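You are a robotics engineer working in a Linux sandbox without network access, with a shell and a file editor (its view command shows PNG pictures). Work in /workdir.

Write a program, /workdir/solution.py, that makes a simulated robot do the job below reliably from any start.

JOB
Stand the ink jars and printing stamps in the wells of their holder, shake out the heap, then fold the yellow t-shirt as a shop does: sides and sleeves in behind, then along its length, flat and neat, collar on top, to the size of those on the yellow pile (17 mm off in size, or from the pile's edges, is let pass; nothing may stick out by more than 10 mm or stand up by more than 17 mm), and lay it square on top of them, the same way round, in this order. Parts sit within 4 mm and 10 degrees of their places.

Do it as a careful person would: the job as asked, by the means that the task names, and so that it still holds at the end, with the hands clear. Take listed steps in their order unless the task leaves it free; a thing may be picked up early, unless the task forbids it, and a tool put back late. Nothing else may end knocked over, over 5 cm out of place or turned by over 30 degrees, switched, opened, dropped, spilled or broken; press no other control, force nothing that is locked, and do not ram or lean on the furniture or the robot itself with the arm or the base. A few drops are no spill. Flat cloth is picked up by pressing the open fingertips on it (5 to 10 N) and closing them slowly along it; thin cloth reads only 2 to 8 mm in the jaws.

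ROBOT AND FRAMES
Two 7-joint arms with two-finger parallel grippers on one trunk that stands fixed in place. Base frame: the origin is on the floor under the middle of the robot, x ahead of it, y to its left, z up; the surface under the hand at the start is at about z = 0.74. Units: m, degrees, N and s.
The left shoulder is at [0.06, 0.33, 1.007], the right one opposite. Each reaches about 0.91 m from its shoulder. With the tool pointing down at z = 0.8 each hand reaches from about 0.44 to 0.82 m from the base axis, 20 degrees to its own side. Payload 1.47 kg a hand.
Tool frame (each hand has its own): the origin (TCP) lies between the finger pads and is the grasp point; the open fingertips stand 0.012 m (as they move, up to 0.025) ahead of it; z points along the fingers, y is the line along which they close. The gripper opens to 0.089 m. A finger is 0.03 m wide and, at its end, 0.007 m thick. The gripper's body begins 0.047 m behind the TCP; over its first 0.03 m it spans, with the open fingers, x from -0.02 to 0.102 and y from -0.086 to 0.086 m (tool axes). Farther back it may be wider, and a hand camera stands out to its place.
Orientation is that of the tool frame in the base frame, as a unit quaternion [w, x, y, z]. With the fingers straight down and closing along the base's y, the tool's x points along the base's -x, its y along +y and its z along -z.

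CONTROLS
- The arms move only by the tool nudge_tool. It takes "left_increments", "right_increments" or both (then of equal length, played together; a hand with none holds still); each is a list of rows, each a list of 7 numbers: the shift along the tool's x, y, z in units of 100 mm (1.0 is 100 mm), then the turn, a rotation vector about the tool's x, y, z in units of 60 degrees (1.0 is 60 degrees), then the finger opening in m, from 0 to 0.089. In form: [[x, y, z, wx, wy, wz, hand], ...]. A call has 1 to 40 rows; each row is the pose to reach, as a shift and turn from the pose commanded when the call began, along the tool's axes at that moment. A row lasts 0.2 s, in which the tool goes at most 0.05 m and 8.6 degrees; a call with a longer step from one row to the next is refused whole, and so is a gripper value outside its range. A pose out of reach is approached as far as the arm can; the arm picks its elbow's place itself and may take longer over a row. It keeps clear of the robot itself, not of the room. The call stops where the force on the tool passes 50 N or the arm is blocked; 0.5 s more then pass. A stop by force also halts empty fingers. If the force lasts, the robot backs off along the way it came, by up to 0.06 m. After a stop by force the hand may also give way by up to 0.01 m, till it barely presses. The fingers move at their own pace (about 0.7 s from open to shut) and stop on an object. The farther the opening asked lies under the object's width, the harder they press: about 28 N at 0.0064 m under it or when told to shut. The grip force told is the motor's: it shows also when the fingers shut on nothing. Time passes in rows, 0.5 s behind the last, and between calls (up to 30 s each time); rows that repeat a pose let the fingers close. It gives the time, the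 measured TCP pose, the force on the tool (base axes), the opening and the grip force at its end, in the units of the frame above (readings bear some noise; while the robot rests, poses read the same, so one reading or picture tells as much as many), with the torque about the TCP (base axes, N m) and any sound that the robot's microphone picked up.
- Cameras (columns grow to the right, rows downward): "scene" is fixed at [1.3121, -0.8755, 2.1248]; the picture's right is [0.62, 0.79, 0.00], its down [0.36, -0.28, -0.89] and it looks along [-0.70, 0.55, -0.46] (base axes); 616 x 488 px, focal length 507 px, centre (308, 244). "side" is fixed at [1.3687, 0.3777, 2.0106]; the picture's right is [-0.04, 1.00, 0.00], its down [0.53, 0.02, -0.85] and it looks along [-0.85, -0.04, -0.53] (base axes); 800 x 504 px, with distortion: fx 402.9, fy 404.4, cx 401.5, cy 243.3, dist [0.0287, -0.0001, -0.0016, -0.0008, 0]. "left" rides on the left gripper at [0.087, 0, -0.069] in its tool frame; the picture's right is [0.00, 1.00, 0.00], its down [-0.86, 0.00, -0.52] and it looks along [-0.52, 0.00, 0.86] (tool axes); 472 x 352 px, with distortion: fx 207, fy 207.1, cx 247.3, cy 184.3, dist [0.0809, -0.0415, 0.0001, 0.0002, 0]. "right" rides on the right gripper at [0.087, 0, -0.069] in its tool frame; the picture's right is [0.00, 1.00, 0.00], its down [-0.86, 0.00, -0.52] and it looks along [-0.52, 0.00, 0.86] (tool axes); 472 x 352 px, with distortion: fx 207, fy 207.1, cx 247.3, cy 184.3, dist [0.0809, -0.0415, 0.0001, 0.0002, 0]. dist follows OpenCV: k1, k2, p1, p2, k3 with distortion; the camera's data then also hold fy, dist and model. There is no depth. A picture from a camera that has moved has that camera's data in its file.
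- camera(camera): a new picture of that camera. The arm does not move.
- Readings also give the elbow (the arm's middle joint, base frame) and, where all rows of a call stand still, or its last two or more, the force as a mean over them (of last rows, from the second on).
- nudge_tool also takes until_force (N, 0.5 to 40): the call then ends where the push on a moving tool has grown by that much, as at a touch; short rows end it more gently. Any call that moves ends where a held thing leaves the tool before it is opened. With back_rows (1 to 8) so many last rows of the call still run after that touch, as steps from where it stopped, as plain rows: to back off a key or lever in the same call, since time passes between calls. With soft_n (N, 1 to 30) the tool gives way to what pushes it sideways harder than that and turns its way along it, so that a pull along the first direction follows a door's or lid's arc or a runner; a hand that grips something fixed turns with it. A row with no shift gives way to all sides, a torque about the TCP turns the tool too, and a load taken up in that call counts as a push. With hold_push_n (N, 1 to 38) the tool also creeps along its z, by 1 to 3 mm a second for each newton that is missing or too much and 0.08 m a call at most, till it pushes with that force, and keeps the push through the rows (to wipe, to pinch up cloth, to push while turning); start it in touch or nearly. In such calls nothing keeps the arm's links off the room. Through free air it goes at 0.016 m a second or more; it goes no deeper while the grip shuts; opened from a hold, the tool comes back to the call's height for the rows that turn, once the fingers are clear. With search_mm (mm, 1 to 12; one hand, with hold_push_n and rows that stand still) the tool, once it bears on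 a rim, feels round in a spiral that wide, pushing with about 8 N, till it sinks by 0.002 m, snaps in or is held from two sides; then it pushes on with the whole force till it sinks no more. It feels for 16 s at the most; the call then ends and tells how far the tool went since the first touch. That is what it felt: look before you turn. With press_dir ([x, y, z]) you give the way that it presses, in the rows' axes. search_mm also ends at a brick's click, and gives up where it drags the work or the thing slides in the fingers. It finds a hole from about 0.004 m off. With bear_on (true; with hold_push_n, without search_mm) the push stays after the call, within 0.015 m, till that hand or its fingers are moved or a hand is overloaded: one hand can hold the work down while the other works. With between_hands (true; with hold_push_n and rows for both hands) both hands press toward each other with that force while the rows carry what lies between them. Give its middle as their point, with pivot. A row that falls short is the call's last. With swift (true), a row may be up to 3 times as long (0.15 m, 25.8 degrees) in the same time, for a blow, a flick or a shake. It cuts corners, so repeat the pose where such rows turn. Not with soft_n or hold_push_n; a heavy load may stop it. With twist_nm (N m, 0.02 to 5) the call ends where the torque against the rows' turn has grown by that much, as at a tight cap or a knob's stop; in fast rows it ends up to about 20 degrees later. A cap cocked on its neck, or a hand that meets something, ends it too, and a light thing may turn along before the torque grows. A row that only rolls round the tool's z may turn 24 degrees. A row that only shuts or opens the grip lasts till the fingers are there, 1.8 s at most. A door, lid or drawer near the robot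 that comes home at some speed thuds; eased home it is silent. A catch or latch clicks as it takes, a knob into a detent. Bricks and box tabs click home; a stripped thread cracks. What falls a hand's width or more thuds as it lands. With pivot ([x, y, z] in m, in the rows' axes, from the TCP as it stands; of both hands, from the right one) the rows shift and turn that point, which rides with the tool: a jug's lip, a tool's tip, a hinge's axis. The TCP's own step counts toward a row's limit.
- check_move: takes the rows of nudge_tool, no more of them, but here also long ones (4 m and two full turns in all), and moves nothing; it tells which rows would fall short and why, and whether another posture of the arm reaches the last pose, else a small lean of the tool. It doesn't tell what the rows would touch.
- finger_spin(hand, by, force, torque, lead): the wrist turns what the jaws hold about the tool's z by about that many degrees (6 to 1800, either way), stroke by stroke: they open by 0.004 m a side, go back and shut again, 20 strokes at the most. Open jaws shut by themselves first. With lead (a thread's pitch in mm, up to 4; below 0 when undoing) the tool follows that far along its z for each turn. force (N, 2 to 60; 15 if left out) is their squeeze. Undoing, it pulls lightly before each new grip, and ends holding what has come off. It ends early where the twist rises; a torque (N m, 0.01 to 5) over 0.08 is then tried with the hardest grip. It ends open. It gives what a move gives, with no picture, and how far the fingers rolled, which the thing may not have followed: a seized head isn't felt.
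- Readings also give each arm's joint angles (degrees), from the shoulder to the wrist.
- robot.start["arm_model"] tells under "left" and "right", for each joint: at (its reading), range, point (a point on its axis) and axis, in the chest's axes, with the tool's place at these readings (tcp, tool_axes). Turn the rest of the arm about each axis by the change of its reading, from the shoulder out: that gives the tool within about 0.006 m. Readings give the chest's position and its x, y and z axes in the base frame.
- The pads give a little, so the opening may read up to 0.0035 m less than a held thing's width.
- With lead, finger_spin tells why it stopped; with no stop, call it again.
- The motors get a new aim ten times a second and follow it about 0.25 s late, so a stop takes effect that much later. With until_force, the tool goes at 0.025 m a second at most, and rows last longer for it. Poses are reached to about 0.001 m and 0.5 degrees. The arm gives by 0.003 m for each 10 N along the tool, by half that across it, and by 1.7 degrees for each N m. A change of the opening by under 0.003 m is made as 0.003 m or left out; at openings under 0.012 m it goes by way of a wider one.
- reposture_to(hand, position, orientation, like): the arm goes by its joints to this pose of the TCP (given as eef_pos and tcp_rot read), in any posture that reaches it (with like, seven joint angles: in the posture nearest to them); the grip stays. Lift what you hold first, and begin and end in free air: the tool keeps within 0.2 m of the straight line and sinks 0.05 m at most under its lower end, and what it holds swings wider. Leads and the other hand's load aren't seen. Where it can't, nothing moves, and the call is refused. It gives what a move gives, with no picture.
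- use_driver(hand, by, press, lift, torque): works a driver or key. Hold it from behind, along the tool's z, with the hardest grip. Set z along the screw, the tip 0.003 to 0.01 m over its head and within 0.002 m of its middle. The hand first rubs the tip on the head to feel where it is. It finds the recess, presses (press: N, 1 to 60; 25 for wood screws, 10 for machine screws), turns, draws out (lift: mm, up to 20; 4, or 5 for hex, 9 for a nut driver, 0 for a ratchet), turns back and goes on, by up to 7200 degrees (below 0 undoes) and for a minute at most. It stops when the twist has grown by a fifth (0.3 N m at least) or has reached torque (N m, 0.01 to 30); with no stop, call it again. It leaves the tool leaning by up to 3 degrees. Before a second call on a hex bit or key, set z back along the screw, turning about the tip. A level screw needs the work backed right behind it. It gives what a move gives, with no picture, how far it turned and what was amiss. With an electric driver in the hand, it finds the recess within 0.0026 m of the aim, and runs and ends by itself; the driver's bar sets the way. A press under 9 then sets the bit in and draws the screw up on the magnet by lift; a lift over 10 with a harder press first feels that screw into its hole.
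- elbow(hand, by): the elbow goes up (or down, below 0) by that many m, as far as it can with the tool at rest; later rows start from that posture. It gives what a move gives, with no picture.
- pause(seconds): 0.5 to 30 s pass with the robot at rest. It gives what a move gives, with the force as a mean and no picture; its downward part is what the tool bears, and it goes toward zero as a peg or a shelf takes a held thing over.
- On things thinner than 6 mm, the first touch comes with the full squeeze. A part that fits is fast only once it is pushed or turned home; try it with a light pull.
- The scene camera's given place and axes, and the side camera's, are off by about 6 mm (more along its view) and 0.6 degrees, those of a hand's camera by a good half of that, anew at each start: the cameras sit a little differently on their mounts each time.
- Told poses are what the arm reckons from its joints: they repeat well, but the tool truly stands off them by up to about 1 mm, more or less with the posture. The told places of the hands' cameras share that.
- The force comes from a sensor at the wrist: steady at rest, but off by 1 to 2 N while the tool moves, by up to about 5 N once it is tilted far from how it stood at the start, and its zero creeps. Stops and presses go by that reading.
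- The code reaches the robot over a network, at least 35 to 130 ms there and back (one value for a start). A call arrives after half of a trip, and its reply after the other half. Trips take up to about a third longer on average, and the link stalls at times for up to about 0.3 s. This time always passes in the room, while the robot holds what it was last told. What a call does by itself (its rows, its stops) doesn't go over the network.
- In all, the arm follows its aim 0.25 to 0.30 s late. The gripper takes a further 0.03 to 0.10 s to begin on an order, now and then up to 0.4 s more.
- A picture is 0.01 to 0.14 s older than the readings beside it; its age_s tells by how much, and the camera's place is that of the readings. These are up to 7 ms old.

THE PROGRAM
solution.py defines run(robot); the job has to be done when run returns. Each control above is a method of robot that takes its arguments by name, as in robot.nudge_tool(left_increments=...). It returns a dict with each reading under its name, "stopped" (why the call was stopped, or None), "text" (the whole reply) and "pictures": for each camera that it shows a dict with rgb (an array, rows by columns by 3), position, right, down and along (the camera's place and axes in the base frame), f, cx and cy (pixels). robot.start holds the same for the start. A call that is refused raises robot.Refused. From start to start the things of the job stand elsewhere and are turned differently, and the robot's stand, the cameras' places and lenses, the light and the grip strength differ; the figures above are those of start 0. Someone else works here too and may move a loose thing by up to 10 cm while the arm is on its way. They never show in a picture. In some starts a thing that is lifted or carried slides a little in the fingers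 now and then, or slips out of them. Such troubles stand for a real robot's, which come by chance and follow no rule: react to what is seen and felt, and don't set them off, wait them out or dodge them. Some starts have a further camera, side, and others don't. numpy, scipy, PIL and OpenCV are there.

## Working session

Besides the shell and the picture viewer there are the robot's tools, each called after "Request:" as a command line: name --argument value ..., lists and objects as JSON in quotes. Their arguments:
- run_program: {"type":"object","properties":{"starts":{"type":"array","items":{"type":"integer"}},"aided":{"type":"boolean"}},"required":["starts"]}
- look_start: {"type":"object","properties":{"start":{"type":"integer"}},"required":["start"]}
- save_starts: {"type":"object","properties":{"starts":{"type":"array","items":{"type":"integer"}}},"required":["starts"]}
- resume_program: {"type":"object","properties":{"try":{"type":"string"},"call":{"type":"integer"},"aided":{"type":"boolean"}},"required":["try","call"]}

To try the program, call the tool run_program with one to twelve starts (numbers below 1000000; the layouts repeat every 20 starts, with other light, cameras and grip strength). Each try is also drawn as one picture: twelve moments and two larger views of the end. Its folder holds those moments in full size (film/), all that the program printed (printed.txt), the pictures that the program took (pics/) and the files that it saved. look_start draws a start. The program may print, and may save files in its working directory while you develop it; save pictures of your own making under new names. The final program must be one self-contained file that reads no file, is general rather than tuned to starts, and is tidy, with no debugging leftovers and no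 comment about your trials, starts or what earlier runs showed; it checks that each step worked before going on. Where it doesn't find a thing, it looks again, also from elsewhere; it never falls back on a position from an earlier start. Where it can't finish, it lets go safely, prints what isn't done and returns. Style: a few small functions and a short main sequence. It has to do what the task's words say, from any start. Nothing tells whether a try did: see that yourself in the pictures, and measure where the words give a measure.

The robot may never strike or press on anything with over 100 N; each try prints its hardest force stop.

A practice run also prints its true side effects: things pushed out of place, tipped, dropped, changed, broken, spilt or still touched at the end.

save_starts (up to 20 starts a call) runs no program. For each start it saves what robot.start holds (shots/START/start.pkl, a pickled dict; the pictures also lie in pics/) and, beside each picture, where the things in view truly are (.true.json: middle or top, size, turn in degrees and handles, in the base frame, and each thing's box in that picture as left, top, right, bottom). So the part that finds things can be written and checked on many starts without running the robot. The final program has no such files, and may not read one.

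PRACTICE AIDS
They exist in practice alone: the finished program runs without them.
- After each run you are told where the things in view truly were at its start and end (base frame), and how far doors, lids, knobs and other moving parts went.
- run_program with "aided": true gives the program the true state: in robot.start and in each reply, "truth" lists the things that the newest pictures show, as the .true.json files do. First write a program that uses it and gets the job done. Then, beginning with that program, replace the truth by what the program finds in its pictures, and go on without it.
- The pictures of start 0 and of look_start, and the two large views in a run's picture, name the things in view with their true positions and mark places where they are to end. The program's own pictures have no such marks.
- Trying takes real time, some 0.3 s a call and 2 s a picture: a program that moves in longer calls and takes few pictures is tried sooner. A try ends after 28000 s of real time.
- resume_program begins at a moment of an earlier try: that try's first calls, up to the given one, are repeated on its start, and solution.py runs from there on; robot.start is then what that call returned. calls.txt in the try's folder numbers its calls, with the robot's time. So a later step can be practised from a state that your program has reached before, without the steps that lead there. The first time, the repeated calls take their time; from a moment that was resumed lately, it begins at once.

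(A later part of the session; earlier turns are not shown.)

```bash
cd /workdir/dev; ls; wc -l f[1-7]_*.py; cat f1_motion.py f2_seeing.py
```

```text
base.py
brief.sh
c1_motion.py
c2_vision.py
c3_cloth.py
c4_pile.py
c5_parts.py
clog.sh
d0_dev.py
e1.py
e10.py
e11.py
e12.py
e13.py
e14.py
e15.py
e16.py
e17.py
e18.py
e19.py
e2.py
e3.py
e4.py
e5.py
e6.py
e7.py
e8.py
e9.py
ed.py
f1_motion.py
f2_seeing.py
f3_parts.py
f4_cloth.py
f5_shirt.py
f6_pile.py
f7_main.py
fin.py
kin.py
load.py
m2.py
m3.py
m4.py
m5.py
m6.py
meas.py
mk.py
mock.py
mont.py
old
old_c3_007.py
omont.py
pk.py
plog.sh
seatlog.py
sheet.py
t1.py
t10.py
t11.py
t12.py
t2.py
t3.py
t4.py
t5.py
t6.py
t7.py
t8.py
t9.py
  203 f1_motion.py
  128 f2_seeing.py
  266 f3_parts.py
  143 f4_cloth.py
  198 f5_shirt.py
  140 f6_pile.py
   58 f7_main.py
 1136 total
"""Seats the ink jars and stamps, shakes out and folds the yellow t-shirt, and lays it on the pile."""
from contextlib import suppress

import cv2
import numpy as np
from scipy.ndimage import gaussian_filter1d, map_coordinates
from scipy.optimize import least_squares, minimize
from scipy.spatial.transform import Rotation
from scipy.stats import theilslopes

TABLE = 0.74
OPEN = 0.089
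HANDS = ("left", "right")
SIDE = {"left": 1, "right": -1}
SHOULDER = {"left": np.array([0.06, 0.33, 1.007]), "right": np.array([0.06, -0.33, 1.007])}
PARKED = {"left": np.array([0.36, 0.4, 1.0]), "right": np.array([0.42, -0.45, 1.0])}


class Trouble(Exception):
    """A step did not go as planned."""


# ---------------------------------------------------------------- geometry

def unit(v):
    return np.asarray(v, float) / np.linalg.norm(v)


def ray(degrees):
    return np.array([np.cos(np.radians(degrees)), np.sin(np.radians(degrees))])


def heading(v):
    return float(np.degrees(np.arctan2(v[1], v[0])))


def wrap(angle, span=360):
    return (angle + span / 2) % span - span / 2


def at(xy, z):
    return np.array([xy[0], xy[1], z], float)


class Frame:
    """Flat coordinates on the table: v runs along a heading, u to the left of it."""

    def __init__(self, origin, course):
        self.origin, self.course = np.asarray(origin, float), course
        self.along, self.left = ray(course), ray(course + 90)

    def xy(self, u, v):
        return self.origin + np.multiply.outer(u, self.left) + np.multiply.outer(v, self.along)

    def uv(self, points):
        return (points - self.origin) @ self.left, (points - self.origin) @ self.along


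def outward(hand, point):
    """Heading from the hand's shoulder to a point."""
    return heading(np.asarray(point)[:2] - SHOULDER[hand][:2])


def nearest_yaw(hand, point, yaw, span=360):
    """The yaw, give or take whole spans, that is farthest from the wrist's end stops."""
    return outward(hand, point) + wrap(yaw - outward(hand, point), span)


# ---------------------------------------------------------------- motion
# A hand's pose is a dict: tip (the lowest point of the fingers, under their middle), yaw (the
# heading of its camera side), lean (degrees by which the fingers swing along x and y) and grip.

def tool_rotation(yaw, lean):
    return Rotation.from_rotvec([lean[1], -lean[0], 0], degrees=True) * Rotation.from_euler("xz", [180, yaw], degrees=True)


def tip_offset(rotation, grip):
    """From the TCP to the tip."""
    axes = rotation.as_matrix()
    length = np.sqrt(0.055 ** 2 - max(grip / 2 - 0.009, 0) ** 2) - 0.03
    return axes[:, 2] * length - [0, 0, 0.013 * abs(axes[2, 0]) + (grip / 2 + 0.005) * abs(axes[2, 1])]


def lean_to_reach(hand, tip, lean=(0, 0), favoured=(0, 0)):
    """The wanted lean, with as much added outwards or inwards (or towards a favoured way) as the arm needs to reach the tip."""
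    leans = np.asarray(lean) + np.outer(np.arange(0, 70, 0.25), [1, -1]).reshape(-1, 1) * unit(ray(outward(hand, tip)) + favoured)
    tilt = np.radians(np.linalg.norm(leans, axis=1, keepdims=True))
    fingers = np.hstack([np.radians(leans) * np.sinc(tilt / np.pi), -np.cos(tilt)])
    wrist = tip - 0.271 * fingers - SHOULDER[hand]
    span = np.hypot((wrist * fingers).sum(1), np.linalg.norm(np.cross(wrist, fingers), axis=1) - 0.076)
    return leans[np.argmin(np.abs(span - span.clip(0.17, 0.632)))]


class Arms:
    def __init__(self, robot):
        self.robot = robot
        self.state = robot.start
        self.grip = {hand: self.felt_grip(hand) for hand in HANDS}
        self.camera_shift = {hand: np.zeros(3) for hand in HANDS}

    def felt_grip(self, hand):
        return 0.0 if self.state[hand + "_grip_force"] > 5 else min(OPEN, self.gap(hand))

    def gap(self, hand):
        return self.state[hand + "_finger_gap"]

    def force(self, hand):
        return np.array(self.state[hand + "_ft_force"], float)

    def tcp(self, hand):
        return np.array(self.state[hand + "_eef_pos"], float), Rotation.from_quat(np.roll(self.state[hand + "_tcp_rot"], -1))

    def pose(self, hand):
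        position, rotation = self.tcp(hand)
        fingers = rotation.apply([0, 0, 1])
        lean = ray(heading(fingers)) * np.degrees(np.arctan2(np.hypot(*fingers[:2]), -fingers[2]))
        yaw = heading((rotation.inv() * tool_rotation(0, lean)).apply([1, 0, 0]))
        wound = outward(hand, position) + SIDE[hand] * self.state[hand + "_joint angles"][6]
        return dict(tip=position + tip_offset(rotation, self.grip[hand]), yaw=wound + wrap(yaw - wound), lean=lean, grip=self.grip[hand])

    def plan(self, legs, step, turn):
        """Rows of (TCP, rotation, grip) for each hand. A leg maps hands to the parts of their poses that change."""
        now = {hand: self.pose(hand) for leg in legs for hand in leg if hand in HANDS}
        rows = {hand: [] for hand in now}
        for leg in legs:
            goal = {hand: {key: np.asarray(value, float) for key, value in {**now[hand], **leg.get(hand, {})}.items()} for hand in now}

            def between(hand, share):
                tip, yaw, lean, grip = (now[hand][key] + share * (goal[hand][key] - now[hand][key]) for key in ("tip", "yaw", "lean", "grip"))
                rotation = tool_rotation(np.clip(yaw, outward(hand, tip) - 146, outward(hand, tip) + 146), lean_to_reach(hand, tip, lean))
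                return tip - tip_offset(rotation, grip), rotation, float(np.clip(grip, 0, OPEN))

            shares = np.linspace(0, 1, 13)
            cost = np.full(12, leg.get("rows", 1) / 12.01)
            for hand in now:
                path = [between(hand, share) for share in shares]
                cost = np.maximum(cost, [max(np.linalg.norm(b[0] - a[0]) / leg.get("step", step), np.degrees((a[1].inv() * b[1]).magnitude()) / turn)
                                         for a, b in zip(path, path[1:])])
            total = np.append(0, np.cumsum(cost))
            for share in np.interp(np.linspace(0, total[-1], int(np.ceil(total[-1])) + 1)[1:], total, shares):
                for hand in now:
                    rows[hand].append(between(hand, share))
            now = goal
        return rows

    def send(self, rows, **options):
        """Plays the rows; each call's rows count from where the tools then are, and long steps are split."""
        limit = 3 if options.get("swift") else 1
        while any(rows.values()):
            start = {hand: self.tcp(hand) for hand in rows}
            last, tables = dict(start), {hand: [] for hand in rows}
            while all(rows.values()) and all(len(table) < 40 for table in tables.values()):
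                size = max(max(np.linalg.norm(rows[hand][0][0] - last[hand][0]) / 0.049, np.degrees((last[hand][1].inv() * rows[hand][0][1]).magnitude()) / 8.4) for hand in rows)
                share = 1 / np.ceil(max(size / limit, 1))
                for hand, (origin, axes) in start.items():
                    (position, rotation), (goal, turned, grip) = last[hand][:2], rows[hand].pop(0) if share == 1 else rows[hand][0]
                    last[hand] = position + share * (goal - position), rotation * Rotation.from_rotvec(share * (rotation.inv() * turned).as_rotvec()), grip
                    tables[hand].append([*axes.inv().apply(last[hand][0] - origin) * 10, *(axes.inv() * last[hand][1]).as_rotvec(degrees=True) / 60, grip])
            self.state = self.robot.nudge_tool(**{hand + "_increments": np.array(table).tolist() for hand, table in tables.items()}, **options)
            stopped = self.state["stopped"]
            short = any(np.linalg.norm(self.tcp(hand)[0] - last[hand][0]) > 0.012 for hand in rows)
            for hand in rows:
                self.grip[hand] = last[hand][2] if not (stopped or short) else self.felt_grip(hand)
            if stopped and "until_force" in options and "changed by" in stopped:
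                return True
            if stopped or short:
                raise Trouble(stopped or "an arm fell short of its goal")
        return False

    def go(self, hand, tip, yaw, lean=(0, 0), shoulder=20):
        """Takes the empty hand through free air to a pose, with its elbow up and a little outwards, if need be by way of its own side."""
        for detour in (0, 0.05, 0.1):
            via = np.add(tip, [0, SIDE[hand] * detour, detour])
            rotation = tool_rotation(yaw, lean_to_reach(hand, via, lean))
            inward = -SIDE[hand] * outward(hand, via)
            posture = [inward - 25, shoulder, 25, 120, -10, 50, wrap(SIDE[hand] * yaw + inward)]
            with suppress(self.robot.Refused):
                self.state = self.robot.reposture_to(hand=hand, position=(via - tip_offset(rotation, self.grip[hand])).tolist(),
                                                     orientation=np.roll(rotation.as_quat(), 1).tolist(), like=posture)
                if detour:
                    self.move({hand: dict(tip=tip, lean=lean)})
                return
        raise Trouble(f"the {hand} arm found no way")

    def move(self, *legs, step=0.044, turn=7.5, **options):
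        return self.send(self.plan(legs, step, turn), **options)

    def rise(self, height):
        """The leg that takes the hands up to that height, if they are lower. The left one leans away from under the right arm."""
        tips = {hand: self.pose(hand)["tip"] for hand in HANDS}
        leg = {hand: dict(tip=at(tip, height)) for hand, tip in tips.items() if tip[2] < height}
        if "left" in leg and tips["left"][1] < -0.1:
            leg["left"]["lean"] = 28 * ray(outward("left", tips["left"]))
        return leg

    def park(self, hand):
        if np.linalg.norm(self.pose(hand)["tip"] - PARKED[hand]) > 0.02:
            self.go(hand, PARKED[hand], 0, shoulder=-20)

    def picture(self, hand):
        picture = dict(self.robot.camera(camera=hand)["pictures"][hand])
        picture["position"] = picture["position"] + self.tcp(hand)[1].apply(self.camera_shift[hand])
        return picture

# ---------------------------------------------------------------- seeing

CORNER, CELL, CELLS = np.array([0.1, -0.95]), 0.002, (420, 680)


def project(picture, points):
    """Pixels (column, row) of points in the base frame."""
    offset = np.asarray(points, float) - picture["position"]
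    depth = np.maximum(offset @ picture["along"], 1e-3)
    x, y = offset @ picture["right"] / depth, offset @ picture["down"] / depth
    k1, k2, p1, p2, k3 = picture.get("dist", np.zeros(5))
    r2 = np.minimum(x * x + y * y, 2.4)
    radial = 1 + k1 * r2 + k2 * r2 ** 2 + k3 * r2 ** 3
    return np.stack([picture["cx"] + picture["f"] * (x * radial + 2 * p1 * x * y + p2 * (r2 + 2 * x * x)),
                     picture["cy"] + picture.get("fy", picture["f"]) * (y * radial + p1 * (r2 + 2 * y * y) + 2 * p2 * x * y)], -1)


def colours(picture, xy, z):
    """What the picture shows at a grid of places on the level plane at height z."""
    pixels = project(picture, np.dstack([xy, np.full(xy.shape[:2], z)])).astype(np.float32)
    return cv2.remap(picture["rgb"].astype(np.float32), pixels, None, cv2.INTER_LINEAR)


def square(centre, half, cell=CELL):
    size = round(half / cell)
    return centre + cell * (np.indices((2 * size + 1,) * 2).transpose(1, 2, 0) - size)


def colour(picture, xy, z, half=0.006):
    return np.median(colours(picture, square(xy, half), z), (0, 1)) + 1


class Patch:
    """A yellow patch as seen from above."""

    def __init__(self, mask):
        mask = mask.astype(np.uint8)
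        rim = max(cv2.findContours(mask, cv2.RETR_EXTERNAL, cv2.CHAIN_APPROX_NONE)[0], key=len)
        cv2.drawContours(mask, [rim], 0, 1, -1)
        self.rim = (CORNER + CELL * rim[:, 0, ::-1]).astype(np.float32)
        self.points = CORNER + CELL * np.argwhere(mask)
        self.centre, self.area = self.points.mean(0), len(self.points) * CELL ** 2
        inside, outside = (cv2.distanceTransform(m, cv2.DIST_L2, 5) for m in (mask, 1 - mask))
        self.field = cv2.GaussianBlur(np.where(mask, 0.5 - inside, outside - 0.5).astype(np.float32), (0, 0), 1) * CELL

    def distance(self, points):
        """How far the points lie outside the patch."""
        return map_coordinates(self.field, ((np.atleast_2d(points) - CORNER) / CELL).T, order=1, mode="nearest")

    def sides(self, frame, rows):
        """The least and the greatest u in each of these rows of the frame."""
        u, v = frame.uv(self.points)
        return np.array([(u[abs(v - row) < 0.003].min(initial=1), u[abs(v - row) < 0.003].max(initial=-1)) for row in rows]).T

    def ends(self, frame, columns):
        """The least and the greatest v in each of these columns of the frame."""
        return self.sides(Frame(frame.origin, frame.course - 90), -np.asarray(columns))


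def yellow_patches(picture, z):
    view = colours(picture, CORNER + CELL * np.indices(CELLS).transpose(1, 2, 0), z)
    red, green, blue = cv2.GaussianBlur(view, (0, 0), 0.8).transpose(2, 0, 1)
    yellow = (red - blue > 0.42 * red + 4) & (green > 0.55 * red) & (green - blue > 0.35 * green)
    if yellow.any():
        yellow &= red - blue > 0.42 * np.median((red - blue)[yellow])
    count, labels, stats, _ = cv2.connectedComponentsWithStats(cv2.morphologyEx(yellow.astype(np.uint8), cv2.MORPH_OPEN, np.ones((3, 3))))
    return [Patch(labels == k) for k in range(1, count) if stats[k, 4] * CELL ** 2 > 0.012]


# Rigid things are found by their edges. An outline has rows of (v, u, z, heading of the edge's normal).

def ring(v, radius, z, count=36):
    return np.array([[*([v, 0] + radius * ray(angle)), z, angle] for angle in np.arange(count) * 360 / count])


def box(v0, v1, half, z):
    corners = np.array([(v0, -half), (v1, -half), (v1, half), (v0, half)])
    return np.array([[*point, z, heading(b - a) - 90] for a, b in zip(corners, np.roll(corners, -1, 0))
                     for point in np.linspace(a, b, int(np.linalg.norm(b - a) / 0.004))[1:-1]])


def edge_field(picture, xy, z):
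    """For each place of a grid, the edge there as a complex number: twice its normal's heading, and its strength up to 1."""
    view = cv2.GaussianBlur(np.log(colours(picture, xy, z) + 10), (0, 0), 0.35)
    field = (((np.gradient(view, axis=0) + 1j * np.gradient(view, axis=1)) / CELL) ** 2).sum(2)
    return field / np.sqrt(abs(field) + 1) / (np.sqrt(abs(field)) + 60)


def search(picture, outline, centre, half, turns, count=1):
    """The frames near the centre in which the outline fits the picture best, with their scores."""
    xy = square(centre, half)
    fields = {z: np.fft.fft2(edge_field(picture, xy, z)) for z in set(outline[:, 2])}
    scores = []
    for turn in turns:
        total = 0
        for z, field in fields.items():
            rows = outline[outline[:, 2] == z]
            kernel = np.zeros(field.shape, complex)
            np.add.at(kernel, tuple(np.round(Frame((0, 0), turn).xy(rows[:, 1], rows[:, 0]) / CELL).astype(int).T), np.exp(2j * np.radians(rows[:, 3] + turn)))
            total = total + field * np.fft.fft2(kernel).conj()
        scores.append(np.fft.ifft2(total).real / len(outline))
    best, turn = np.max(scores, 0), np.argmax(scores, 0)
    found = []
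    for _ in range(count):
        peak = np.unravel_index(best.argmax(), best.shape)
        found.append((Frame(xy[peak], turns[turn[peak]]), best[peak]))
        best[np.linalg.norm(xy - xy[peak], axis=2) < 0.03] = -1
    return found


def refine(picture, outline, frame, free_height=False):
    """Moves the outline onto the sharpest edges: its frame, and by how much it had to be raised."""
    image = cv2.GaussianBlur(np.log(picture["rgb"].astype(np.float32) + 10), (0, 0), 0.7)
    sides = outline[:, :2] + np.multiply.outer([-0.0008, 0.0008], ray(outline[:, 3]).T)

    def moved(change):
        return Frame(frame.origin + change[:2] / 1000, frame.course + change[2]), change[3:].sum() / 1000

    def misfit(change):
        there, raised = moved(change)
        pixels = project(picture, np.dstack([there.xy(sides[..., 1], sides[..., 0]), np.tile(outline[:, 2] + raised, (2, 1))]))
        step = np.linalg.norm([np.diff(map_coordinates(image[..., k], pixels.T[::-1], order=1, mode="nearest"))[:, 0] for k in range(3)], axis=0)
        return -np.mean(step / (step + 0.2))

    size = 4 if free_height else 3
    start = min((np.array([x, y, 0, 0][:size], float) for x in range(-3, 4) for y in range(-3, 4)), key=misfit)
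    return moved(minimize(misfit, start, method="Nelder-Mead", options=dict(initial_simplex=start + np.eye(size + 1, size) * 1.5, xatol=0.05, fatol=1e-4)).x)
```

```bash
cd /workdir/dev; cat f3_parts.py
```

```text
# ---------------------------------------------------------------- jars and stamps

WELLS = {"jar": (-0.1157, -0.0543, 0.0072), "stamp": (0.0662, 0.12)}
HOLDER = np.vstack([box(-0.1487, 0.04, 0.0328, 0.769), box(0.04, 0.149, 0.0328, 0.762), *(ring(v, 0.023, 0.769) for v in WELLS["jar"]),
                    *(box(v - 0.0212, v + 0.0212, 0.0212, 0.762) for v in WELLS["stamp"])])
OUTLINE = {"jar": ring(0, 0.0228, 0.8), "stamp": np.vstack([box(-0.0205, 0.0205, 0.0205, 0.761), ring(0, 0.0115, 0.784, 24)])}
TURNS = {"jar": [0], "stamp": range(0, 90, 6)}
GRIP_WIDTH = {"jar": 0.045, "stamp": 0.0236}
GRIP_HEIGHT = {"jar": 0.783, "stamp": 0.771}
RIM = {"jar": 0.023, "stamp": 0.017}
WELL = {"jar": ring(0, 0.023, 0.768), "stamp": box(-0.0212, 0.0212, 0.0212, 0.762)}
TOP = {"jar": ring(0, 0.0228, 0.81), "stamp": ring(0, 0.0115, 0.788, 24)}
LYING = {"jar": np.vstack([box(-0.03, 0.03, 0.0225, 0.775), [(v, u, 0.788, 0) for v in (-0.007, 0.011, 0.018) for u in np.linspace(-0.012, 0.012, 9)]]),
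         "stamp": np.vstack([box(-0.006, 0.006, 0.0205, 0.784), [row for row in ring(0.02, 0.0115, 0.762, 24) if row[0] > 0.016]])}
FREE_SPOT = np.array([0.66, 0.0])
HELD_STAMP = np.array([row for z, back in ((0.75, 0.02), (0.763, 0.003)) for row in box(-0.0205, 0.0205, 0.0205, z) if row[0] > back])


def look_left(arms, xy, yaw):
    arms.go("left", at(xy - 0.063 * ray(yaw), 0.93), yaw, 15 * ray(yaw), shoulder=0)
    return arms.picture("left")


def holder_in(picture, guess, free_height=False):
    """The holder's frame near a guess, and by how much it seems too high."""
    fits = search(picture, HOLDER, guess.origin, 0.28, guess.course + np.arange(-24, 25, 3), 4)
    frame, score = max(fits, key=lambda fit: fit[1] - np.linalg.norm(fit[0].origin - guess.origin))
    if score < 0.22:
        raise Trouble("the holder is not to be seen")
    return refine(picture, HOLDER, frame, free_height)


def find_holder(arms):
    for xy in np.array([(0.45, 0.18), (0.6, 0.18), (0.35, 0.05)]):
        (frame, score), = search(look_left(arms, xy, 90), HOLDER, xy, 0.3, range(-180, 180, 4))
        if score > 0.44:
            return frame
    raise Trouble("the holder is not to be seen")


def calibrate(arms, holder):
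    """Sees the holder from opposite sides, which tells where it truly is, and so how each hand's camera sits."""
    def correct(hand, seen, raised):
        if np.linalg.norm(holder.origin - seen.origin) > 0.018:
            raise Trouble("the holder has moved")
        arms.camera_shift[hand] += arms.tcp(hand)[1].inv().apply(at(holder.origin - seen.origin, -raised))

    (first, _), (second, raised) = (holder_in(look_left(arms, holder.origin, yaw), holder, True) for yaw in (90, -90))
    holder = Frame((first.origin + second.origin) / 2, first.course)
    correct("left", second, raised)
    arms.park("left")
    yaw = outward("right", holder.origin)
    arms.go("right", at(holder.origin - 0.1 * ray(yaw), 1.06), yaw, 40 * ray(yaw), shoulder=0)
    correct("right", *holder_in(arms.picture("right"), holder, True))
    return holder


def blue_shares(picture, frame, rows, z):
    """How much of each of these rows of the frame is blue."""
    view = colours(picture, frame.xy(*np.meshgrid(np.linspace(-0.013, 0.013, 14), rows)), z)
    return (view[..., 2] > 1.25 * view[..., 1]).mean(1)


def looks_upright(picture, kind, frame):
    """Jars have blue lids; stamps have a wooden knob that is redder than their block, and hide their blue rubber."""
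    blue = blue_shares(picture, frame, np.linspace(-0.013, 0.013, 14), 0.807 if kind == "jar" else 0.775).mean()
    if kind == "jar":
        return blue > 0.93
    knob = colour(picture, frame.origin, 0.78)
    block = np.median([colour(picture, frame.xy(u, v), 0.76, 0.002) for u in (-0.015, 0.015) for v in (-0.015, 0.015)], 0)
    return blue < 0.03 and knob[0] > 1.4 * knob[2] and knob[1] > 0.9 * block[1] and knob[0] / knob[2] > block[0] / block[2]


def looks_lying(picture, kind, frame):
    """From its foot to its top, a jar shows blue, white and blue; a stamp shows a blue strip and then only wood."""
    blue = blue_shares(picture, frame, np.arange(-0.03, 0.031, 0.002), 0.784)
    if kind == "jar":
        return min(blue[3:9].mean(), blue[24:28].mean()) > 0.6 and blue[14:19].mean() < 0.35
    return blue[8:14].max() > 0.7 and max(blue[0], blue[17:].max()) < 0.2


def is_filled(picture, holder, kind, v):
    if kind == "jar":
        return looks_upright(picture, kind, Frame(holder.xy(0, v), 0))
    rim = np.median([colour(picture, holder.xy(u, v), 0.762, 0.002) for u in (-0.027, 0.027)], 0)
    return colour(picture, holder.xy(0, v), 0.786)[1] > 0.96 * rim[1]


def lying_parts(picture, kind, centre, half):
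    fits = [fit for first in range(0, 360, 90) for fit in search(picture, LYING[kind], centre, half, range(first, first + 90, 9), 6)]
    return [frame for frame, score in sorted(fits, key=lambda fit: -fit[1]) if score > 0.38 and looks_lying(picture, kind, frame)]


def is_apart(frame, places):
    return all(np.linalg.norm(frame.origin - place) > 0.032 for place in places)


def loose_parts(picture, holder, kind):
    """The parts that stand on the board beside the holder."""
    parts, lying = [], [frame.origin for frame in lying_parts(picture, kind, holder.xy(-0.058, 0), 0.2)]
    for frame, score in search(picture, OUTLINE[kind], holder.xy(-0.058, 0), 0.22, TURNS[kind], 9):
        u, v = holder.uv(frame.origin)
        if score > 0.34 and -0.14 < u < -0.05 and abs(v) < 0.16 and is_apart(frame, lying) and looks_upright(picture, kind, frame):
            parts.append(refine(picture, OUTLINE[kind], frame)[0])
    return parts


def stray_part(picture, holder, kind, centre, half, known):
    """A part that is none of the known ones: its frame and whether it lies on its side, or None."""
    for frame in lying_parts(picture, kind, centre, half):
        return frame, True
    for frame, score in search(picture, TOP[kind], centre, half, [0], 9) + search(picture, OUTLINE[kind], centre, half, TURNS[kind], 9):
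        u, v = holder.uv(frame.origin)
        likely = -0.14 < u < 0.05 and abs(v) < 0.155 or np.linalg.norm(frame.origin - FREE_SPOT) < 0.06
        clear = score > 0.42 and colour(picture, frame.origin, 0.788)[0] > 1.15 * colour(picture, frame.origin, 0.77, 0.04)[0]
        if score > 0.3 and is_apart(frame, known) and looks_upright(picture, kind, frame) and (kind == "jar" or likely and clear):
            return frame, False


def free_yaw(xy, course, reach, others):
    """The yaw nearest to the course at which the fingers, that far apart, stay clear of the other parts."""
    def room(yaw):
        fingers = Frame(xy, yaw).xy(np.repeat([-reach, reach], 3), np.tile([-0.015, 0, 0.015], 2))
        return min([0.03] + [np.linalg.norm(fingers - other, axis=1).min() for other in others])

    return max(course + np.array([0, 20, -20, 45, -45, 70, -70, 90]), key=room)


def see_well(arms, kind, well, yaw):
    """Sees the well from the very place where the hand is going to fill it."""
    arms.go("left", at(well.origin, 0.87), yaw)
    arms.move(dict(left=dict(tip=at(well.origin, 0.825), grip=OPEN)))
    seen = refine(arms.picture("left"), WELL[kind], well)[0]
    arms.move(arms.rise(0.865))
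    return Frame(seen.origin, well.course)


def take_part(arms, kind, part, yaw):
    arms.go("left", at(part.origin, 0.87), yaw)
    arms.move(dict(left=dict(tip=at(part.origin, 0.815), grip=GRIP_WIDTH[kind] + 0.024)))
    if arms.move(dict(left=dict(tip=at(part.origin, GRIP_HEIGHT[kind]))), until_force=6):
        raise Trouble(f"the fingers met something beside the {kind}")
    arms.move(dict(left=dict(grip=0)), {})
    if abs(arms.gap("left") - GRIP_WIDTH[kind]) > 0.004:
        raise Trouble(f"the {kind} is not in the fingers")


def aim_stamp(arms, well):
    """Sees how the stamp sits in the fingers: the hand's place and yaw that put it right over the well."""
    tip, yaw = (arms.pose("left")[key] for key in ("tip", "yaw"))
    guess = Frame(tip[:2], yaw + wrap(well.course - yaw, 90))
    seen = refine(arms.picture("left"), HELD_STAMP + [0, 0, tip[2] - GRIP_HEIGHT["stamp"], 0], guess)[0]
    return tip[:2] + well.origin - seen.origin, yaw + guess.course - seen.course


def lower_into(arms, kind, place, yaw):
    """Feels for the way past the rim, along a small spiral, and lowers the held part to the floor of the well."""
    rim, floor = GRIP_HEIGHT[kind] + RIM[kind], GRIP_HEIGHT[kind] + 0.006
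    if arms.move(dict(left=dict(tip=at(place, rim + 0.005), yaw=yaw)), until_force=5):
        return False
    for attempt in range(8):
        aim = place + 0.0008 * np.sqrt(attempt) * ray(137 * attempt)
        arms.move(dict(left=dict(tip=at(aim, rim + 0.005)), rows=2), {}, step=0.02)
        rest = arms.force("left")[2]
        arms.move(dict(left=dict(tip=at(aim, rim - 0.002)), rows=3))
        if arms.force("left")[2] - rest < 2.5:
            arms.move(dict(left=dict(tip=at(aim, floor - 0.002))), until_force=5)
            if arms.pose("left")["tip"][2] < floor + 0.0035:
                return True
    return False


def seat(arms, kind, part, well, others):
    """Puts a part in its well, or back where it stood if it does not go in. Tells whether it went in."""
    yaw = nearest_yaw("left", part.origin, free_yaw(part.origin, well.course, GRIP_WIDTH[kind] / 2 + 0.02, others), 180)
    turned = yaw + (wrap(well.course - yaw, 180) if kind == "jar" else wrap(well.course - part.course, 90))
    well = see_well(arms, kind, well, turned)
    take_part(arms, kind, part, yaw)
    path = np.linspace(part.origin, well.origin, 20)
    low = GRIP_HEIGHT[kind]
    high = low + (0.08 if any(np.linalg.norm(path - other, axis=1).min() < 0.05 for other in others) else RIM[kind] + 0.022)
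    arms.move(dict(left=dict(tip=at(part.origin, high))), dict(left=dict(tip=at(well.origin, high), yaw=turned)),
              dict(left=dict(tip=at(well.origin, low + RIM[kind] + 0.022))), step=0.03)
    if lower_into(arms, kind, *(aim_stamp(arms, well) if kind == "stamp" else (well.origin, turned))):
        return True
    arms.move(dict(left=dict(tip=at(well.origin, high))), dict(left=dict(tip=at(part.origin, high), yaw=yaw)), step=0.03)
    arms.move(dict(left=dict(tip=at(part.origin, low - 0.002))), until_force=5)
    return False


def open_and_rise(arms):
    with suppress(Trouble):
        arms.move(dict(left=dict(grip=min(OPEN, arms.gap("left") + 0.016)), rows=3))
    with suppress(Trouble):
        arms.move(arms.rise(0.88))


def shift_part(arms, tip, yaw, grip, goal, turned, lean=(0, 0)):
    """Takes a part as low as the fingers get, and sets it down elsewhere by touch."""
    arms.go("left", at(tip, 0.88), yaw)
    arms.move(dict(left=dict(tip=at(tip, 0.835), grip=grip)))
    arms.move(dict(left=dict(tip=tip)), until_force=5)
    arms.move(dict(left=dict(tip=arms.pose("left")["tip"] + [0, 0, 0.002])), dict(left=dict(grip=0)), {})
    if not 0.015 < arms.gap("left") < grip - 0.01:
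        raise Trouble("the part is not in the fingers")
    arms.move(arms.rise(0.85), dict(left=dict(tip=at(goal, 0.85), yaw=turned)), dict(left=dict(tip=at(goal, 0.84), lean=lean)), step=0.03)
    arms.move(dict(left=dict(tip=at(goal, TABLE + 0.005))), until_force=4)


def find_stray(arms, holder, kind, known):
    """Looks around for a part that has slipped, and then from right above it."""
    for xy, yaw in ((holder.xy(-0.03, 0), 90), (FREE_SPOT, 0), (holder.xy(-0.08, 0), -90), (holder.xy(-0.2, 0), 0)):
        stray = stray_part(look_left(arms, xy, yaw), holder, kind, xy, 0.2, known)
        stray = stray and stray_part(look_left(arms, stray[0].origin, yaw), holder, kind, stray[0].origin, 0.06, known)
        if stray:
            return kind, *stray


def fetch_stray(arms, holder, known, kind, part, lying):
    """Takes a part one step towards standing on the board again: turned so that it can be gripped, then stood up, then brought back."""
    endwise = abs(holder.uv(part.origin)[0]) < 0.085 and abs(wrap(part.course - holder.course, 180)) < 35
    if not lying:
        others = np.array([FREE_SPOT + [0.1, 0], *(xy for xy in known if is_apart(part, [xy]))])
        spot = max(holder.xy(np.full(26, -0.11), np.linspace(-0.125, 0.125, 26)), key=lambda xy: np.linalg.norm(xy - others, axis=1).min())
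        yaw = nearest_yaw("left", part.origin, free_yaw(part.origin, holder.course + 90, GRIP_WIDTH[kind] / 2 + 0.02, others), 180)
        shift_part(arms, at(part.origin, GRIP_HEIGHT[kind]), yaw, GRIP_WIDTH[kind] + 0.03, spot, yaw)
    elif endwise or abs(wrap(part.course - outward("left", part.origin))) > 135:
        yaw = nearest_yaw("left", part.origin, part.course + 90 * endwise, 180)
        shift_part(arms, at(part.origin, 0.751), yaw, 0.085, FREE_SPOT, yaw - wrap(part.course))
    else:
        shift_part(arms, at(part.origin, 0.751), nearest_yaw("left", part.origin, part.course), 0.07, FREE_SPOT, 0, (72, 0))


def survey(picture, holder, seated):
    """The wells that look filled, the loose parts paired with empty wells, the places of known parts and the kinds that lack one."""
    filled = {(kind, v) for kind in WELLS for v in WELLS[kind] if is_filled(picture, holder, kind, v)}
    loose = [(kind, part) for kind in WELLS for part in loose_parts(picture, holder, kind)]
    jobs = [(kind, part, v) for kind, part in loose for v in WELLS[kind] if (kind, v) not in filled]
    known = [(kind, part.origin) for kind, part in loose] + [(kind, holder.xy(0, v)) for kind, v in seated & filled]
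    missing = [kind for kind in WELLS if sum(other == kind for other, xy in known) < len(WELLS[kind])]
    return filled, sorted(jobs, key=lambda job: np.linalg.norm(job[1].origin - holder.xy(0, job[2]))), [xy for kind, xy in known], missing


def seat_parts(arms, holder):
    """Fills one well after the other, looking anew before each. A part that has slipped, or twice would not go in, is first stood afresh."""
    seated, tried = set(), []
    for attempt in range(28):
        with suppress(Trouble):
            picture = look_left(arms, holder.xy(-0.058, 0), -90 if attempt > 6 and attempt % 3 == 1 else 90)
            holder = holder_in(picture, holder)[0]
            filled, jobs, known, missing = survey(picture, holder, seated)
            stray = next(filter(None, (find_stray(arms, holder, kind, known) for kind in missing)), None)
            if len(filled) == sum(map(len, WELLS.values())) and not stray:
                return
            if jobs and not stray and sum(np.linalg.norm(jobs[0][1].origin - xy) < 0.015 for xy in tried) > 1:
                stray, tried = (*jobs[0][:2], False), []
            if stray and not (jobs and attempt % 5 == 4):
                fetch_stray(arms, holder, known, *stray)
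            elif jobs:
                kind, part, v = jobs[0]
                seated, tried = seated & filled, [*tried[-1:], part.origin]
                if seat(arms, kind, part, Frame(holder.xy(0, v), holder.course), [xy for xy in known if xy is not part.origin]):
                    seated.add((kind, v))
        open_and_rise(arms)
    raise Trouble("a well of the holder is still empty")
```

```bash
cd /workdir/dev; cat f4_cloth.py
```

```text
# ---------------------------------------------------------------- handling cloth

LEFTWARD = np.array([-0.5, 1])


def look(arms, xy, height):
    """A picture from above, by the right hand's camera."""
    arms.move(arms.rise(0.88), dict(right=dict(grip=OPEN)))
    arms.park("left")
    arms.go("right", at(np.subtract(xy, [0.04, 0]), height), 0, (25, 0), shoulder=-20)
    return arms.picture("right")


def see_yellow(arms, xy, height, z=TABLE + 0.005):
    """A picture and the yellow patch in it that is nearest to a place. Looks again from elsewhere if there is none."""
    for shift in ([0, 0], [0, 0.15], [0, -0.15]):
        picture = look(arms, np.add(xy, shift), height)
        patches = [patch for patch in yellow_patches(picture, z) if np.linalg.norm(patch.centre - xy) < 0.28]
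        if patches:
            return picture, min(patches, key=lambda patch: np.linalg.norm(patch.centre - xy))
    raise Trouble("the yellow cloth is not to be seen")


def share_out(grips):
    """Gives each of two grips (place, direction) to the hand on its side."""
    return dict(zip(HANDS, sorted(grips, key=lambda grip: -grip[0] @ LEFTWARD)))


def across(frame):
    """The direction from the right hand to the left when they stand side by side in the frame."""
    return frame.left * np.sign(frame.left @ LEFTWARD)


def turn_to(frame, left, right):
    """By how much two hands have to turn about their middle to stand side by side in the frame, without crossing."""
    return wrap(heading(across(frame)) - 100) - wrap(heading(left - right) - 100)


def pinch(arms, grips, span, meet=0.0, turn=0.0, base=TABLE, leans=None, yaw=None):
    """Presses the open fingertips on the cloth and closes them slowly along it.

    grips: hand -> (place of one fingertip, direction to the other); they meet that share of the span from the first.
    turn: by how much the hands are going to turn afterwards."""
    leans = {hand: (leans or {}).get(hand, (0, 0)) for hand in grips}

    def over(z):
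        return {hand: dict(tip=at(place + out * span / 2, z), lean=leans[hand], grip=span) for hand, (place, out) in grips.items()}

    for hand, (place, out) in reversed(grips.items()):
        arms.go(hand, over(0.88)[hand]["tip"], nearest_yaw(hand, place, heading(out) + 90 + turn / 2, 180) - turn / 2 if yaw is None else yaw, leans[hand])
    arms.move(over(base + 0.04))
    rest = {hand: arms.force(hand)[2] for hand in grips}
    arms.move(over(base + 0.002), step=0.012)
    for _ in range(8):
        missing = {hand: 7 - arms.force(hand)[2] + rest[hand] for hand in grips}
        if max(map(abs, missing.values())) < 2:
            break
        arms.move({hand: dict(tip=arms.pose(hand)["tip"] - [0, 0, 0.00045 * missing[hand]]) for hand in grips})
    tips = {hand: arms.pose(hand)["tip"] for hand in grips}

    def closed(gap, grip):
        return {hand: dict(tip=tips[hand] + at(out * (span - gap) * (meet - 0.5), 0), grip=grip) for hand, (place, out) in grips.items()}

    arms.move({**closed(0.013, 0.013), "rows": int((span - 0.013) / 0.006)}, closed(0.005, 0), {})
    check_hold(arms)


def check_hold(arms, least=0.001):
    if any(arms.grip[hand] == 0 and arms.gap(hand) < least for hand in HANDS):
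        raise Trouble("a hand holds too little cloth")


def let_go(arms, ways, sweep):
    """Opens, and brushes the pinched edges flat. ways: hand -> the direction in which its edge is to fall."""
    tips = {hand: arms.pose(hand)["tip"] for hand in ways}

    def leg(shift, lift, grip=0.03):
        return {hand: dict(tip=tips[hand] + at(way * shift, lift), grip=grip) for hand, way in ways.items()}

    arms.move({**leg(0.011, 0), "rows": 2}, {**leg(0.011 + sweep, 0.001), "step": 0.015}, leg(0.012 + sweep, 0.035), {**leg(0.012 + sweep, 0.045, 0.065), "rows": 2})
    arms.move(arms.rise(0.88))


def put_down(arms):
    """Lowers whatever the hands still hold, lets it go and draws back."""
    for hand in HANDS:
        tip = arms.pose(hand)["tip"]
        if arms.grip[hand] == 0 and arms.gap(hand) > 0.001 and tip[2] > TABLE + 0.1:
            with suppress(Trouble):
                arms.move({hand: dict(tip=at(tip, TABLE + 0.1))})
    for leg in ({hand: dict(grip=min(OPEN, arms.gap(hand) + 0.03)) for hand in HANDS}, arms.rise(0.88)):
        with suppress(Trouble):
            arms.move(leg, {"rows": 2})


def apart(arms):
    return float(np.linalg.norm(arms.pose("left")["tip"] - arms.pose("right")["tip"]))


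def abreast(middle, line, width):
    """The leg that sets the hands side by side along a line. They lean apart when they are close, or high and one behind the other."""
    splay = np.clip((0.26 - width) * 120, 0, 14) * line + [0, 30 * line[0] ** 2 * (middle[2] - TABLE)]
    return {hand: dict(tip=middle + at(SIDE[hand] * line * width / 2, 0), lean=-SIDE[hand] * splay) for hand in HANDS}


def pair(frame, v, z, width):
    return abreast(at(frame.xy(0, v), z), across(frame), width)


def lift(arms, frame, v, z, width):
    """Takes both hands up to their places in the frame, turning them about their middle."""
    poses = {hand: arms.pose(hand) for hand in HANDS}
    left, right = (poses[hand]["tip"] for hand in HANDS)
    start, goal, turn = (left + right) / 2, at(frame.xy(0, v), z), turn_to(frame, left, right)
    legs = []
    for share in np.linspace(0, 1, 13):
        middle = start + np.array([share, share, min(0.15 + 1.5 * share, 1)]) * (goal - start)
        leg = abreast(middle, ray(heading(left - right) + share * turn), apart(arms) + share * (width - apart(arms)))
        legs.append({hand: dict(leg[hand], yaw=poses[hand]["yaw"] + share * turn) for hand in HANDS})
    arms.move(*legs)
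    check_hold(arms)


def lay(arms, frame, hang, width):
    """The cloth hangs that far from both hands: draws it out flat, until they are at the frame's origin."""
    arms.move(pair(frame, hang - 0.01, TABLE + hang + 0.02, width), {"rows": 3}, pair(frame, hang - 0.04, TABLE + hang - 0.04, width),
              pair(frame, 0.045, TABLE + 0.035, width), pair(frame, 0, TABLE + 0.009, width - 0.002), step=0.036)
    check_hold(arms)


def draw_taut(arms, frame, v, z, widest):
    arms.move(pair(frame, v, z, widest), step=0.006, until_force=2.5)
    return apart(arms) - 0.003


def pull_out(arms, grip, frame, base=TABLE):
    """Lifts the cloth by one place with the right hand, so that it hangs free, and draws it out along the frame."""
    pinch(arms, dict(right=grip), 0.04, meet=0.5, base=base)
    path = [at(grip[0], 1.24), at(frame.xy(0, 0.1), 1.24), at(frame.xy(0, 0.1), 1.09), at(frame.xy(0, 0.4), TABLE + 0.04)]
    arms.move(*(dict(right=dict(tip=tip)) for tip in path))
    check_hold(arms)
    put_down(arms)
```

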